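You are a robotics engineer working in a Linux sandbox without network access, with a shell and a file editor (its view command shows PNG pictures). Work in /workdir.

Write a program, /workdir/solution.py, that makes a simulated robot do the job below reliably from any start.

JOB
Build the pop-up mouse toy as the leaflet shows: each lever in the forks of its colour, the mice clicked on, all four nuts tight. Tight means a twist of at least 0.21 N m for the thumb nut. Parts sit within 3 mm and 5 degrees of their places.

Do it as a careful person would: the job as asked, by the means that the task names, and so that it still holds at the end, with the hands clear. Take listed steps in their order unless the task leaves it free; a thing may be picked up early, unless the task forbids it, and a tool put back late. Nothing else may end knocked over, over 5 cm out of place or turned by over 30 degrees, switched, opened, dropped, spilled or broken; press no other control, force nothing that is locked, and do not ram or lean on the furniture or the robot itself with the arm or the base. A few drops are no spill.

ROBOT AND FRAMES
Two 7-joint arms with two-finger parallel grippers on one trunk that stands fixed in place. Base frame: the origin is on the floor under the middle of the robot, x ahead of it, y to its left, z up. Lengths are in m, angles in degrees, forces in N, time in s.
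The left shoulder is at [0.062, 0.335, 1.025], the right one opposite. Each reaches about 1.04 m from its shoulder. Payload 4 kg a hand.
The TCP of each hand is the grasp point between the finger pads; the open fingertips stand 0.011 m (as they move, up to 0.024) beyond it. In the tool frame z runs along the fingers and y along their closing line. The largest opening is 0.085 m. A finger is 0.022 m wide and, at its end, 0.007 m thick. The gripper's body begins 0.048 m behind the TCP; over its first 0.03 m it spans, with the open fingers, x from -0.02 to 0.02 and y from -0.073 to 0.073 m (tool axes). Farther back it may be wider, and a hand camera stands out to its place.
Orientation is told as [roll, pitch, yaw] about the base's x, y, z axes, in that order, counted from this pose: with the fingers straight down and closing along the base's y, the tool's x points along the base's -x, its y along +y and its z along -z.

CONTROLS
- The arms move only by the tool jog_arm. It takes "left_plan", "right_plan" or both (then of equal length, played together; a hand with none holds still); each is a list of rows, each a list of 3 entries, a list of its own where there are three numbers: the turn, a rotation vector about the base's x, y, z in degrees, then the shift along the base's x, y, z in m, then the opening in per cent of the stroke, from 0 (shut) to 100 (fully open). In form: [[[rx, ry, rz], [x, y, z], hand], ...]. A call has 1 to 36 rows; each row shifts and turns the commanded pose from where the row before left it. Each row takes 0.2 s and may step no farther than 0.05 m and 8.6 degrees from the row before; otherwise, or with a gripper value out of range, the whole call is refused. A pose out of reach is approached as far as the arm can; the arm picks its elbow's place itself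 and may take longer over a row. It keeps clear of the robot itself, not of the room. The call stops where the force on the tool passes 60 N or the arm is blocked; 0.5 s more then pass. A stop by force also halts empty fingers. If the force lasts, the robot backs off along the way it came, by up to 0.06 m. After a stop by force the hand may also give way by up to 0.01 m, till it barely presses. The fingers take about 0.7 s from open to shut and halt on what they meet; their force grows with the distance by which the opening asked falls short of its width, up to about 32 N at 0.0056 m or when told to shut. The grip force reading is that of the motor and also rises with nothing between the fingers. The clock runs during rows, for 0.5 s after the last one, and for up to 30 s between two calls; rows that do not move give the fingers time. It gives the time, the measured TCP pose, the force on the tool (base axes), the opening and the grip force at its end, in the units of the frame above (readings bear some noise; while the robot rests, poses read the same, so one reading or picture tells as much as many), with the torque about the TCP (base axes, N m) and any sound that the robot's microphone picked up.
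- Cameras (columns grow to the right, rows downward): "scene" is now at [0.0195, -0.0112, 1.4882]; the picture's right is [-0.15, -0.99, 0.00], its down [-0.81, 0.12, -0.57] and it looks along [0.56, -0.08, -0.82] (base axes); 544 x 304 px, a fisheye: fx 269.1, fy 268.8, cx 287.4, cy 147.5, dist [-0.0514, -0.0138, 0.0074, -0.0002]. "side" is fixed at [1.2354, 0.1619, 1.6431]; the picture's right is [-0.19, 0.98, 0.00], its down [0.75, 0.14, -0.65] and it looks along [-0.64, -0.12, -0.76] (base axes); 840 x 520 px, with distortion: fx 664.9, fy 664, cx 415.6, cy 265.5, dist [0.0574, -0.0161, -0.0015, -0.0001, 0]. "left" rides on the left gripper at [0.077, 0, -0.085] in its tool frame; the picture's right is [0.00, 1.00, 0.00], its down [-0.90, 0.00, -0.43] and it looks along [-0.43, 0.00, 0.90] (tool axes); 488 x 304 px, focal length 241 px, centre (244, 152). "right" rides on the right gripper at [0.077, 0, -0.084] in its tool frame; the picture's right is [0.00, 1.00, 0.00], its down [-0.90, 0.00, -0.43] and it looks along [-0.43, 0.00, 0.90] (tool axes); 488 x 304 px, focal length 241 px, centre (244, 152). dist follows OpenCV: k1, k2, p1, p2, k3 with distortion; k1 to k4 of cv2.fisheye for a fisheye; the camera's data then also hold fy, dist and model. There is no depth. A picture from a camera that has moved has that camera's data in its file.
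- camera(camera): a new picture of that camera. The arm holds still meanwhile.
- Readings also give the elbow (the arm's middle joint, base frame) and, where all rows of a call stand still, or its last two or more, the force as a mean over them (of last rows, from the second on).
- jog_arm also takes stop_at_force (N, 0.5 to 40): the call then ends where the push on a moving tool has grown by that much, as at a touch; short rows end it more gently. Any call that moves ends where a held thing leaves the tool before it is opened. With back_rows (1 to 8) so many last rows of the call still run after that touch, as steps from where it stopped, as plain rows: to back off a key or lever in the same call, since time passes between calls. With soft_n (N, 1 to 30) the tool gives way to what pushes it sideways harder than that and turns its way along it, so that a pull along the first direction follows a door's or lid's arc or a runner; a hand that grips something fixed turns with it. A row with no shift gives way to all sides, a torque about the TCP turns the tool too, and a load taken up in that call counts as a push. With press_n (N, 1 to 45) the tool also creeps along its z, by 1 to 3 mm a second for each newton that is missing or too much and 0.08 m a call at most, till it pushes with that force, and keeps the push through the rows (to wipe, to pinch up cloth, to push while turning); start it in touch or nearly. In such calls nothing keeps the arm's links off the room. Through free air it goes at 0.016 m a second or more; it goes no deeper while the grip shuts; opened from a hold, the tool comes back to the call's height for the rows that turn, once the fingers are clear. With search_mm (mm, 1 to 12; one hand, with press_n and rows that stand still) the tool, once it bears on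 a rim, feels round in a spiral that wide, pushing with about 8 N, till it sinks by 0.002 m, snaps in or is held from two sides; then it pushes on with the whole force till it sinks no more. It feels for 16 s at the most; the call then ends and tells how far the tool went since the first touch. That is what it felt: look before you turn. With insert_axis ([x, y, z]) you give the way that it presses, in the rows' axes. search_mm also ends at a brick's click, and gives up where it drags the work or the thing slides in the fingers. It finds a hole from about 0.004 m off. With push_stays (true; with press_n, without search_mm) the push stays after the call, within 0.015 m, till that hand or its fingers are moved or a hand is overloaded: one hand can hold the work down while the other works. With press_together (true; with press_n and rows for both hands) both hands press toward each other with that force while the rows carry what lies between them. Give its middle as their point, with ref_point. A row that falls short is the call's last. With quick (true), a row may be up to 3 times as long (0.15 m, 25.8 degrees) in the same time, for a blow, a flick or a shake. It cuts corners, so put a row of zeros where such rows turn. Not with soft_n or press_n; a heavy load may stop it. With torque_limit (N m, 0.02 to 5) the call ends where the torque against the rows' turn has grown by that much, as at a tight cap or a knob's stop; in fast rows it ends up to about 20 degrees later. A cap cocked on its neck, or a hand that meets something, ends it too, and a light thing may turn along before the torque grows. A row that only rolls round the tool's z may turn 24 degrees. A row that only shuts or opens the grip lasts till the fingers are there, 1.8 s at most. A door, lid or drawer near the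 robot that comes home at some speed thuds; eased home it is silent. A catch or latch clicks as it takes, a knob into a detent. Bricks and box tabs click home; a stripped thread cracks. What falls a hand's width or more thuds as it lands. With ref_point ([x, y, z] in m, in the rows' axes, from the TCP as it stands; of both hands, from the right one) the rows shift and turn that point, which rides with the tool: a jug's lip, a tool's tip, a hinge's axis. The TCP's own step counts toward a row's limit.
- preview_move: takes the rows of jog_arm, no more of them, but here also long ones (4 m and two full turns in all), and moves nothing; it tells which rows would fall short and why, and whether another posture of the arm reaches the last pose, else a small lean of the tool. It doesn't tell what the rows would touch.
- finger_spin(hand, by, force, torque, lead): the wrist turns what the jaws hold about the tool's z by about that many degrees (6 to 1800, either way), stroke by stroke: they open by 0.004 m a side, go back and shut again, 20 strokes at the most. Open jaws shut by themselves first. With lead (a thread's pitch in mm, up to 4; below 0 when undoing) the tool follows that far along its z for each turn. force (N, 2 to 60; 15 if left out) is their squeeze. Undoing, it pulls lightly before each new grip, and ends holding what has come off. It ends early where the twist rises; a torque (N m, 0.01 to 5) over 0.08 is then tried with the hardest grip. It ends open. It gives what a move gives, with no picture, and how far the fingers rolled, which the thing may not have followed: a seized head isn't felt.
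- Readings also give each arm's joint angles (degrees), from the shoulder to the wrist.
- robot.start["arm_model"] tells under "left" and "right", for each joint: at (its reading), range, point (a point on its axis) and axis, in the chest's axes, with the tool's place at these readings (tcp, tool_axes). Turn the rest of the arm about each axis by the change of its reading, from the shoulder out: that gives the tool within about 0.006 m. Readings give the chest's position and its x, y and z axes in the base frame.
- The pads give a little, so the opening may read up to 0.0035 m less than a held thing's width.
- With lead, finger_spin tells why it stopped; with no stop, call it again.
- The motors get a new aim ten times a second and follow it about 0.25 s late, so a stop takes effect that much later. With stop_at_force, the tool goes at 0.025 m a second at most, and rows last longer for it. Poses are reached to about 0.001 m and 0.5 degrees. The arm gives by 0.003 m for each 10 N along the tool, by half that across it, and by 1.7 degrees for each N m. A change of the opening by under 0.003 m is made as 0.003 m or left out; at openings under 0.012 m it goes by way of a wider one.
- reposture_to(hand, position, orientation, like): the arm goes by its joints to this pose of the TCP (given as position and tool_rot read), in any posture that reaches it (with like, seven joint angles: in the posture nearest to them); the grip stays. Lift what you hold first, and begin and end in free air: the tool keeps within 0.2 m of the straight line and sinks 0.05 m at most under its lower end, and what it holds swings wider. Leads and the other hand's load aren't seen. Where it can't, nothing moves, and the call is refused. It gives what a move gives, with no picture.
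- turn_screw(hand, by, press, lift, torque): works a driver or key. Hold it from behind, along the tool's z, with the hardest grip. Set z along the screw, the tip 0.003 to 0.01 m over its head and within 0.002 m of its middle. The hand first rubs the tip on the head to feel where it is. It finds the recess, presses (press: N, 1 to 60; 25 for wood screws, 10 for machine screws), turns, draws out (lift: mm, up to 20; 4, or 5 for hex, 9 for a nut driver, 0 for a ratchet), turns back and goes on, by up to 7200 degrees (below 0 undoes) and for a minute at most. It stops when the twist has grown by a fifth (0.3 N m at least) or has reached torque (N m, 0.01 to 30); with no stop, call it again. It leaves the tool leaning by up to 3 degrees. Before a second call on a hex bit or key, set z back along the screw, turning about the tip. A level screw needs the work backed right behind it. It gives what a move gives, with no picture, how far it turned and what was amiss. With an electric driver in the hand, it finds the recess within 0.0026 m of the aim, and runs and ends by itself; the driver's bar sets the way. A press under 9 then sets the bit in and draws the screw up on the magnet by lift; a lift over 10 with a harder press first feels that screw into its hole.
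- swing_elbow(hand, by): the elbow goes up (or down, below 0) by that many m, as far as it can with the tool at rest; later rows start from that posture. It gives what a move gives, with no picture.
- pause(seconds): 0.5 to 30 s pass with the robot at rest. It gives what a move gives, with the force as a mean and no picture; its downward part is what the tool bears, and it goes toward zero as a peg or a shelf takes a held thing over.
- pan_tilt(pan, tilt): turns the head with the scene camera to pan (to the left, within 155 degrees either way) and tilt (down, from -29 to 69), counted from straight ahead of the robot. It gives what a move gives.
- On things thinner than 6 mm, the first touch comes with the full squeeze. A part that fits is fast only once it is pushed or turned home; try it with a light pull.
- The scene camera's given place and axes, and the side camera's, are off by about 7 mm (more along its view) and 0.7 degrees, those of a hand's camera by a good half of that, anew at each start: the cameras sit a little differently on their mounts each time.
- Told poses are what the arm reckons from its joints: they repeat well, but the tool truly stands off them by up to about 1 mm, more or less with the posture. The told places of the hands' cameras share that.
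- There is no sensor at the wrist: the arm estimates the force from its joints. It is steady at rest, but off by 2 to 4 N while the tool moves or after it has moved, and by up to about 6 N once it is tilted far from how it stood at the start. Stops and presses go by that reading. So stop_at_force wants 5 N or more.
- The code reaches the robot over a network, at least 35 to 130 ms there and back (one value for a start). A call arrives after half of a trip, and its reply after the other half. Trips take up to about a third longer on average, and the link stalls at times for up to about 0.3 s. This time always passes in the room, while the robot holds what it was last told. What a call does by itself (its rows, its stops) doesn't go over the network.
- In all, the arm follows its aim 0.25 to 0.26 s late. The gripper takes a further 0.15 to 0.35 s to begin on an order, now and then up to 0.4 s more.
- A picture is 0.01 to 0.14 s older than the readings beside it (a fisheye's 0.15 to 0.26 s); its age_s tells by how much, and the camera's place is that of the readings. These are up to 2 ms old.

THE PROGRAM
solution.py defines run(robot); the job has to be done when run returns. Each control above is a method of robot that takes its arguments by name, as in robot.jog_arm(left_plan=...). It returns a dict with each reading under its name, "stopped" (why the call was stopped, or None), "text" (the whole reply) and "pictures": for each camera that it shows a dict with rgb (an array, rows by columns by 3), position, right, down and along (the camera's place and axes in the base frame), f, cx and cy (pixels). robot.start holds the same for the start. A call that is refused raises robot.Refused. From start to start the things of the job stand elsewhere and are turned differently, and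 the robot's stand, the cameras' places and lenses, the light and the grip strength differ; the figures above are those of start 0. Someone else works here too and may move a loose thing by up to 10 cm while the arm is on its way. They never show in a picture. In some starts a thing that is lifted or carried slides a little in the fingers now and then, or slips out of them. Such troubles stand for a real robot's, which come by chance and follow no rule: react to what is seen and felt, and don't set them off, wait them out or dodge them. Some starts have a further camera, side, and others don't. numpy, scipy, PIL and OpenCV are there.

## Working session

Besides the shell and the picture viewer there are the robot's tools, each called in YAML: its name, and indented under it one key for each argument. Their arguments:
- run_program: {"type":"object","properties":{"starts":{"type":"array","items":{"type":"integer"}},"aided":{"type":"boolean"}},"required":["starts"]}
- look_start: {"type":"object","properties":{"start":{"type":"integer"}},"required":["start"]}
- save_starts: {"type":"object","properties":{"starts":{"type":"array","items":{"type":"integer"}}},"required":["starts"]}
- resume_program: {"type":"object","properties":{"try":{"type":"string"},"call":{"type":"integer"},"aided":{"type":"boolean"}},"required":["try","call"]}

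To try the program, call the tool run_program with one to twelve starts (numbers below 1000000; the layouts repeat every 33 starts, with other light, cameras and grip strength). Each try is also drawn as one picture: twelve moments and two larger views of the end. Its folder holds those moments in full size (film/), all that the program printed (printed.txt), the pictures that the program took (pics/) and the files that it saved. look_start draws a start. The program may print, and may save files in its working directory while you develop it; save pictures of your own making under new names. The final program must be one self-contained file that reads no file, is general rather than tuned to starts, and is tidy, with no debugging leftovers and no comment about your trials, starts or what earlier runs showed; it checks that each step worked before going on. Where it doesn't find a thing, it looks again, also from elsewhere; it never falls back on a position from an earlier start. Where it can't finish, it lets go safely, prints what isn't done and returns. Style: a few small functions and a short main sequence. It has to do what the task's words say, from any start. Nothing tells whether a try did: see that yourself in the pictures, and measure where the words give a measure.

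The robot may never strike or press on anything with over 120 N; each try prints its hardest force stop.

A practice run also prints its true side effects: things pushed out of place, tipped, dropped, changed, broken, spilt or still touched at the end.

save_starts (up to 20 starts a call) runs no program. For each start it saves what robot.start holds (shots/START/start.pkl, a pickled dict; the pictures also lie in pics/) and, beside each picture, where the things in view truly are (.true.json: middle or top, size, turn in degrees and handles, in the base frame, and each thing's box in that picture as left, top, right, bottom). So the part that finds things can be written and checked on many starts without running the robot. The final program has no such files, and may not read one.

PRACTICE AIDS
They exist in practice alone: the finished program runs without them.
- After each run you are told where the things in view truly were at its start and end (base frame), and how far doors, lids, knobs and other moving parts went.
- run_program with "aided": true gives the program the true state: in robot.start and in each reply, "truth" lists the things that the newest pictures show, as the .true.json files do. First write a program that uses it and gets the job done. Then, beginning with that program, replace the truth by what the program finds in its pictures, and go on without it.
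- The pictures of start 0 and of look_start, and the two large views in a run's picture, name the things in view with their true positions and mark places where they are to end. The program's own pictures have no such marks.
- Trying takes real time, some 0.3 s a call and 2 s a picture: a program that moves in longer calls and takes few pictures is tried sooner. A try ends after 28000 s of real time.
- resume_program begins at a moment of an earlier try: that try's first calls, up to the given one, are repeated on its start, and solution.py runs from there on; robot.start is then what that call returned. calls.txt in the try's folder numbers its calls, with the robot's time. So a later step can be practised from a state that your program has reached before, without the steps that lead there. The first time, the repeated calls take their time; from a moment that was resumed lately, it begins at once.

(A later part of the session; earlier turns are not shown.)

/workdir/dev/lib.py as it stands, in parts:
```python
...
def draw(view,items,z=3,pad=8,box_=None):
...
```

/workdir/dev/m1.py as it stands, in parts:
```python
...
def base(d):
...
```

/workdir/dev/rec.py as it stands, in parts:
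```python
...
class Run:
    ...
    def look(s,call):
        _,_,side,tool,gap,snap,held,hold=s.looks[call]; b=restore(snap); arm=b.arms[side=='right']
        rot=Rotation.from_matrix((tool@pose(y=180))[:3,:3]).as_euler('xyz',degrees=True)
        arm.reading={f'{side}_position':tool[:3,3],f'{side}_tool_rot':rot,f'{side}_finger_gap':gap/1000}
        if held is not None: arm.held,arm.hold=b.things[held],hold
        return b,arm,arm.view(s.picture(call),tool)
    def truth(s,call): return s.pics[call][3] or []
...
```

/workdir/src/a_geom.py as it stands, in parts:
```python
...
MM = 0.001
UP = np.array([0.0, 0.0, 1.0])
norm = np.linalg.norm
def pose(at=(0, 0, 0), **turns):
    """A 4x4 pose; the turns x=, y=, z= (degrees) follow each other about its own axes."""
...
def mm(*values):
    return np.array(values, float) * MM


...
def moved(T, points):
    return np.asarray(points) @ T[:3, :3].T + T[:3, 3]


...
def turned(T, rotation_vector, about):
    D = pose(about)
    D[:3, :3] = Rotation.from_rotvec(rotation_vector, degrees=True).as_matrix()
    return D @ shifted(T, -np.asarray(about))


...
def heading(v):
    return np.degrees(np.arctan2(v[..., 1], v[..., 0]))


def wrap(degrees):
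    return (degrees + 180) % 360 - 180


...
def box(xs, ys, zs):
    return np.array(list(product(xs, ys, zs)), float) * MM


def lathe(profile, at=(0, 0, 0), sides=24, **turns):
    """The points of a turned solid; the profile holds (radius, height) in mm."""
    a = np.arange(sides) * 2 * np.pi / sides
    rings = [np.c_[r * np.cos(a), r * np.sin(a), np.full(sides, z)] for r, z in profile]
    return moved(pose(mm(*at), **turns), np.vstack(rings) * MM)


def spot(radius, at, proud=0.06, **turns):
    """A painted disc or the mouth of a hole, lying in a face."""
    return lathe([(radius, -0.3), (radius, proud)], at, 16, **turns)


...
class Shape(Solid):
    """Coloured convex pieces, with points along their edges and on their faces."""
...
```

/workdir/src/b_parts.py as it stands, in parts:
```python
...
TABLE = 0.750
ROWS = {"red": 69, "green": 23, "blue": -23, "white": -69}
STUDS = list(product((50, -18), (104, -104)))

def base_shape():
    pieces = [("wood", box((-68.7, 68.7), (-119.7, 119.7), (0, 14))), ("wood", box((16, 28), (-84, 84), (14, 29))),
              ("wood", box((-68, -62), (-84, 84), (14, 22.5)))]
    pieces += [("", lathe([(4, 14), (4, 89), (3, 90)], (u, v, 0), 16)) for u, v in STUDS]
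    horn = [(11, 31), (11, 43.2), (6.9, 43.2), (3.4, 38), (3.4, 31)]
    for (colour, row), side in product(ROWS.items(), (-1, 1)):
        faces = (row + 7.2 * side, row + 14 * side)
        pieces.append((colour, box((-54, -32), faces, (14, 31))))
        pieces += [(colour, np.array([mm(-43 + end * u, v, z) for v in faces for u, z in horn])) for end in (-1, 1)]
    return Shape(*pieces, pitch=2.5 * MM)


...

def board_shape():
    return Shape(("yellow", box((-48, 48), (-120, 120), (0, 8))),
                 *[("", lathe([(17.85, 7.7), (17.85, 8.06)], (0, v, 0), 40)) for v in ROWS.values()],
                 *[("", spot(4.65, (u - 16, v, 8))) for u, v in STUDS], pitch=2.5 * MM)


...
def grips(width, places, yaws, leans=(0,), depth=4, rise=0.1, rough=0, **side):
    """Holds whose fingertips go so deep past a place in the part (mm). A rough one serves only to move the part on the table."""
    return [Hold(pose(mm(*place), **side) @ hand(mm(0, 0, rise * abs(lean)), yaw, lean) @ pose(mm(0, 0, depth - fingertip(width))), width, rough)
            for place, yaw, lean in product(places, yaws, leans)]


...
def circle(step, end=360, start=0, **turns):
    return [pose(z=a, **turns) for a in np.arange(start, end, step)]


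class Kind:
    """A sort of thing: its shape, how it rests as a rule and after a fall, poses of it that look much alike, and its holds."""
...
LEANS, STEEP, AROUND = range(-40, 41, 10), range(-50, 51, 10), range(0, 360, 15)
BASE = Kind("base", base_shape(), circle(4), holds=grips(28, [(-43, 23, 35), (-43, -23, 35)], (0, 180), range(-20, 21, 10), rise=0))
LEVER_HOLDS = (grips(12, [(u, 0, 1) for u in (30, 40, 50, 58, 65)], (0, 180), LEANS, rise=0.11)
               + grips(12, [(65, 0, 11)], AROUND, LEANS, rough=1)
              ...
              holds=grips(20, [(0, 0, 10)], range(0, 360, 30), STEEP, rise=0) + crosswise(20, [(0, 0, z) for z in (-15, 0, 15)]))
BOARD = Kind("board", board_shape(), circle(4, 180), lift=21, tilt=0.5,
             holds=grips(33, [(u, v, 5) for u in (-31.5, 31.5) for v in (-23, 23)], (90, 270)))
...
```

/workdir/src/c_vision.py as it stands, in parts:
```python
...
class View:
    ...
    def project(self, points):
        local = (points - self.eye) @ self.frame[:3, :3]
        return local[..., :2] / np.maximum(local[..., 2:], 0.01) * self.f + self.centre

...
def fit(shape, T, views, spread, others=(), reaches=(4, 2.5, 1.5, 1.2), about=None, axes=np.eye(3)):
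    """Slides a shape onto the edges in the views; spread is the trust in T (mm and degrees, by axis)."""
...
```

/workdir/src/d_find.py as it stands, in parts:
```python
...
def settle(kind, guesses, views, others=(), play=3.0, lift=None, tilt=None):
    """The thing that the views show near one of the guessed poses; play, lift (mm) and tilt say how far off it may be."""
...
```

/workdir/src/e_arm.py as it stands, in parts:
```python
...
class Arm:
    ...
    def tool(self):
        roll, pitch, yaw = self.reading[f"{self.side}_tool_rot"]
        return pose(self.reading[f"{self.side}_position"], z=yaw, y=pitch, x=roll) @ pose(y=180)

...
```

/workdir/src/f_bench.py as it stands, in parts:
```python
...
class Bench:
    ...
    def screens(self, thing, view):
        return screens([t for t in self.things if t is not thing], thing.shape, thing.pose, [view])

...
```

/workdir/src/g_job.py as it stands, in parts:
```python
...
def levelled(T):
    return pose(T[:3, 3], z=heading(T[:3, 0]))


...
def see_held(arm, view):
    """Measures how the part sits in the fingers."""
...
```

View /tmp/a.png

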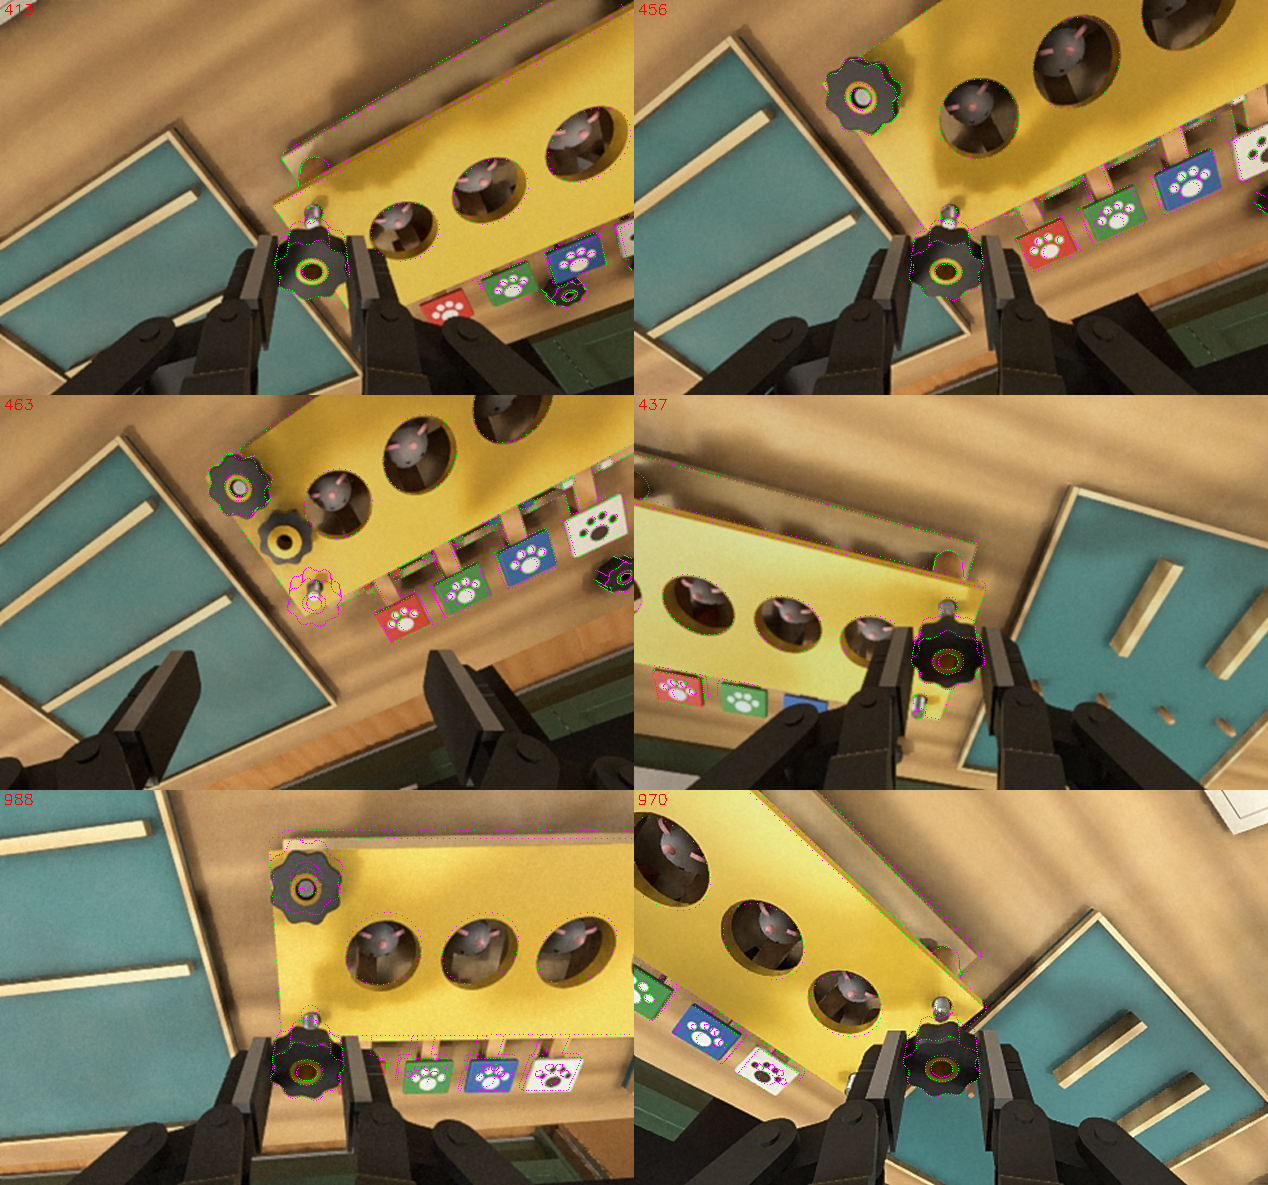

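```bash
cd /workdir/runs; for r in 017_start132 017_start134 017_start137; do echo $r; ls -l --time-style=full-iso $r | awk '{print $7,$9}' | cut -c1-8,19- | tr '\n' ' '; echo; ls -l --time-style=full-iso $r/pics | awk 'NR==3||NR==30||NR==100||NR==300{print $7,$9}'| cut -c1-8,19- | tr '\n' ' '; echo; tail -1 $r/log.txt; done; head -5 017_start137/calls.txt; nproc; cat 017_start137/printed.txt | tail -3
```

```text
017_start132
  00:00:00 calls.txt 09:49:42 film 00:00:00 film.png 09:48:27 log.txt 09:47:23 pics 09:48:27 printed.txt 09:48:27 rec.pkl 08:10:36 solution.py 
00:00:00 000_left.png 00:00:00 035_right.json 00:00:00 1056_left.json 00:00:00 444_right.json 
END t2838 calls 1033 pics 305 cpu 883
017_start134
  00:00:00 calls.txt 09:57:18 film 00:00:00 film.png 09:55:51 log.txt 09:51:50 pics 09:55:50 printed.txt 09:55:51 rec.pkl 08:10:37 solution.py 
00:00:00 000_left.png 00:00:00 035_right.json 00:00:00 1067_left.json 00:00:00 1304_left.json 
END t3189 calls 1315 pics 411 cpu 1720
017_start137
  00:00:00 calls.txt 10:00:26 film 00:00:00 film.png 09:59:24 log.txt 09:58:59 pics 09:59:24 printed.txt 09:59:24 rec.pkl 08:10:35 solution.py 
00:00:00 000_left.png 00:00:00 035_right.json 00:00:00 230_right.json 00:00:00 667_left.json 
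END t2582 calls 846 pics 225 cpu 1896
1 1.2 s jog_arm
2 2.1 s jog_arm
3 9.6 s reposture_to
4 10.8 s jog_arm
5 11.6 s jog_arm
2
Looking over the table again: the base or a tray is not to be seen.
Looking over the table again: no way to move the nut.
The toy is built.
```

```bash
cd /workdir && python - <<'E'
import re
p='src/b_parts.py'; s=open(p).read()
s=s.replace('''def base_shape():
    pieces = [("wood", box((-68.7''','''def base_pieces():
    pieces = [("wood", box((-68.7''')
s=s.replace('''for end in (-1, 1)]
    return Shape(*pieces, pitch=2.5 * MM)
''','''for end in (-1, 1)]
    return pieces
''')
s=s.replace('''def board_shape():
    return Shape(("yellow", box((-48, 48), (-120, 120), (0, 8))),
                 *[("", lathe([(17.85, 7.7), (17.85, 8.06)], (0, v, 0), 40)) for v in ROWS.values()],
                 *[("", spot(4.65, (u - 16, v, 8))) for u, v in STUDS], pitch=2.5 * MM)
''','''def board_pieces(*at):
    pieces = [("yellow", box((-48, 48), (-120, 120), (0, 8)))] + [("", spot(4.65, (u - 16, v, 8))) for u, v in STUDS]
    pieces += [("", lathe([(17.85, 7.7), (17.85, 8.06)], (0, v, 0), 40)) for v in ROWS.values()]
    return [(colour, points + mm(*at)) for colour, points in pieces]
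''')
s=s.replace('''BASE = Kind("base", base_shape(), circle(4), holds=grips(28, [(-43, 23, 35), (-43, -23, 35)], (0, 180), range(-20, 21, 10), rise=0))
''','''BASE = Kind("base", Shape(*base_pieces(), pitch=2.5 * MM), circle(4),
            holds=grips(28, [(-43, 23, 35), (-43, -23, 35)], (0, 180), range(-20, 21, 10), rise=0))
TOY = Kind("base with the board", Shape(*base_pieces(), *board_pieces(16, 0, 70), pitch=2.5 * MM), circle(4))
''')
s=s.replace('''Kind("board", board_shape(), ''','''Kind("board", Shape(*board_pieces(0, 0, 0), pitch=2.5 * MM), ''')
open(p,'w').write(s)
E
cd dev; export OMP_NUM_THREADS=1 OPENBLAS_NUM_THREADS=1; cat > s1.py <<'E'
from rec import *
ims=[]
STUD=Shape(("",lathe([(4,78),(4,89),(3,90)])),pitch=.6*MM)
for run in ('017_start137','017_start134','017_start132'):
    r=Run(run)
    for c in sorted(r.looks):
        e=r.looks[c]; 
        if not any(n=='board' and s for n,T,s in e[5]['things']): continue
        b,arm,v=r.look(c)
        if norm(arm.tool[:2,3]-b.base.pose[:2,3])>.14 or arm.tool[2,3]<.85: continue
        g=levelled(b.base.pose); g[2,3]=TABLE
        oth=[t for t in b.screens(b.base,v) if t.kind is not BOARD]
        t0=time.time(); seen=settle(TOY,[turned(g,UP*a,v.tool[:3,3]) for a in (0,-2.5,2.5)],[v],oth,play=2,lift=float(os.environ.get('L',.3)))
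        tr=[t for t in r.truth(c) if t['name']=='toy base']; tb=[t for t in r.truth(c) if t['name']=='cheese board']
        o=f"{run[-3:]} {c} {arm.side[0]} {'held' if arm.held else '    '} {seen.score:.2f} {time.time()-t0:.1f}s z{(seen.pose[2,3]-TABLE)*1000:.1f} t{seen.tilt:.1f}"
        if tr: o+=f" base{(moved(seen.pose,BASE.shape.middle)-tr[0]['centre'])[:2]*1000} yaw{wrap(heading(seen.pose[:3,0])-90-tr[0]['yaw']):.1f}"
        if tb: o+=f" board{(moved(seen.pose,mm(16,0,74))-tb[0]['centre'])[:2]*1000}"
        if arm.held:
            u,w=min(STUDS,key=lambda s:norm(moved(seen.pose,mm(*s,0))[:2]-arm.tool[:2,3])); G=seen.pose@pose(mm(u,w,0))
            see_held(arm,v)
            F=fit(STUD,G,[v],(1,1,.02,.02,.02,.02),[arm.held],(2,1.5,1.2))
            o+=f" stud{G[:2,3]*1000} d{(F-G)[:2,3]*1000} nut-tool{(arm.held.pose-arm.tool)[:2,3]*1000}"
            q=v.project(moved(G,mm(0,0,85))).astype(int); ims.append(draw(v,[(STUD,G)],z=6,box_=(q[0]-17,q[1]-17,q[0]+17,q[1]+17)))
        print(o,flush=True)
while len(ims)%6: ims.append(0*ims[0])
cv2.imwrite('/tmp/a.png',np.vstack([np.hstack(ims[i:i+6]) for i in range(0,len(ims),6)]))
E
python s1.py
```

```text
137 413 l held 0.80 1.3s z-0.2 t0.2 base[ 0.3  -0.15] yaw-0.0 board[ 0.21 -0.17] stud[682.49  59.85] d[0.49 0.33] nut-tool[-0.03  0.35]
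137 428 l      0.83 1.1s z0.1 t0.2 base[-0.14 -0.52] yaw-0.3 board[0.74 0.39]
137 437 r held 0.80 1.2s z0.5 t0.1 base[-0.86 -0.31] yaw-0.3 board[0.19 0.62] stud[ 682.6  -144.52] d[0.62 0.54] nut-tool[-0.08  0.52]
137 447 r      0.79 1.3s z0.5 t0.1 base[-0.22 -0.64] yaw-0.1 board[-0.22  0.02]
137 456 l held 0.78 1.0s z0.2 t0.3 base[ 0.35 -1.1 ] yaw0.1 board[ 0.28 -0.23] stud[616.12  60.97] d[0.18 0.59] nut-tool[0.16 0.04]
137 463 l      0.67 1.5s z-0.1 t0.1 base[ 0.29 -0.8 ] yaw0.1 board[ 0.24 -0.06]
137 773 l      0.80 2.1s z-0.6 t0.1 base[-0.26 -0.94] yaw0.1 board[-0.3 -0.2]
137 789 l held 0.75 2.7s z-0.6 t0.1 base[-0.03 -0.76] yaw0.0 board[-0.07 -0.04] stud[615.77  61.54] d[0.33 0.63] nut-tool[-0.65  0.75]
137 796 l      0.67 2.4s z-0.4 t0.2 base[-0.75  0.19] yaw0.6 board[-0.8   0.72]
137 798 l      0.81 2.2s z-0.9 t0.1 base[-0.77  0.09] yaw0.8 board[-0.71  0.77]
137 807 l      0.70 3.5s z-0.8 t0.1 base[-0.2  -0.38] yaw0.6 board[-0.19  0.18]
137 810 r      0.69 2.8s z0.2 t0.4 base[-0.8  -0.76] yaw0.5 board[-0.87 -0.35]
137 813 l      0.80 3.8s z-0.8 t0.3 base[-0.44 -0.3 ] yaw0.6 board[-0.6   0.29]
137 822 l      0.72 3.9s z-0.6 t0.2 base[-0.03 -0.17] yaw0.5 board[-0.09  0.32]
137 831 r held 0.77 3.6s z0.2 t0.2 base[-0.25 -0.59] yaw0.3 board[-0.27 -0.15] stud[ 610.74 -144.87] d[0.27 0.91] nut-tool[ 0.03 -0.08]
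137 840 r      0.62 4.6s z0.5 t0.3 base[ 0.54 -0.05] yaw-0.4 board[0.45 0.16]
134 863 l held 0.79 3.7s z-0.1 t0.4 base[ 1.01 -0.95] yaw0.2 board[0.8  0.06] stud[628.1  202.37] d[0.   0.73] nut-tool[0.15 0.09]
134 872 l      0.80 3.5s z-0.6 t0.0 base[ 0.89 -0.24] yaw0.1 board[ 0.84 -0.34]
134 970 r held 0.83 3.7s z-0.2 t0.2 base[0.8  1.16] yaw-0.6 board[0.79 0.8 ] stud[612.27  -4.38] d[0.05 0.13] nut-tool[-0.07 -0.08]
134 979 r      0.81 3.8s z-0.7 t0.7 base[2.64 0.7 ] yaw-0.6 board[2.2  1.04]
134 988 l held 0.83 3.6s z0.2 t0.4 base[ 0.88 -0.52] yaw0.3 board[0.65 0.27] stud[559.78 204.44] d[-0.    0.53] nut-tool[0.46 0.39]
134 995 l      0.80 3.9s z0.4 t0.3 base[ 1.6 -0.7] yaw0.3 board[1.42 0.08]
134 1129 l      0.55 5.4s z0.3 t0.1 base[ 1.26 -0.98] yaw0.4 board[ 1.16 -0.22]
132 646 l held 0.81 3.7s z-0.3 t0.1 base[ 0.43 -0.72] yaw0.3 board[0.46 0.16] stud[701.27 108.04] d[-0.49  0.75] nut-tool[-0.32 -0.29]
132 655 l      0.81 4.3s z-0.6 t0.4 base[ 0.56 -0.41] yaw0.3 board[0.57 0.34]
132 664 r held 0.85 3.8s z-0.5 t0.8 base[-1.4  -2.12] yaw0.6 board[-1.07 -0.95] stud[711.44 -99.05] d[-0.71  0.33] nut-tool[-0.3   0.04]
132 673 r      0.86 4.0s z-0.5 t0.9 base[-1.42 -1.81] yaw0.8 board[-2.05 -0.61]
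132 692 l held 0.73 3.7s z-0.2 t0.3 base[ 1.26 -0.5 ] yaw0.6 board[0.31 0.61] stud[633.55 101.99] d[-0.61  0.54] nut-tool[-0.15  0.08]
132 701 l      0.82 4.1s z-0.6 t0.3 base[0.14 0.28] yaw-0.0 board[0.22 0.3 ]
132 710 r held 0.83 3.6s z-1.0 t0.7 base[-1.27 -1.05] yaw0.1 board[-0.95 -0.84] stud[ 644.74 -105.16] d[ 0.82 -0.28] nut-tool[ 0.13 -0.01]
132 719 r      0.78 3.8s z-0.9 t1.2 base[-1.6  -1.76] yaw0.1 board[-2.07 -0.69]
```

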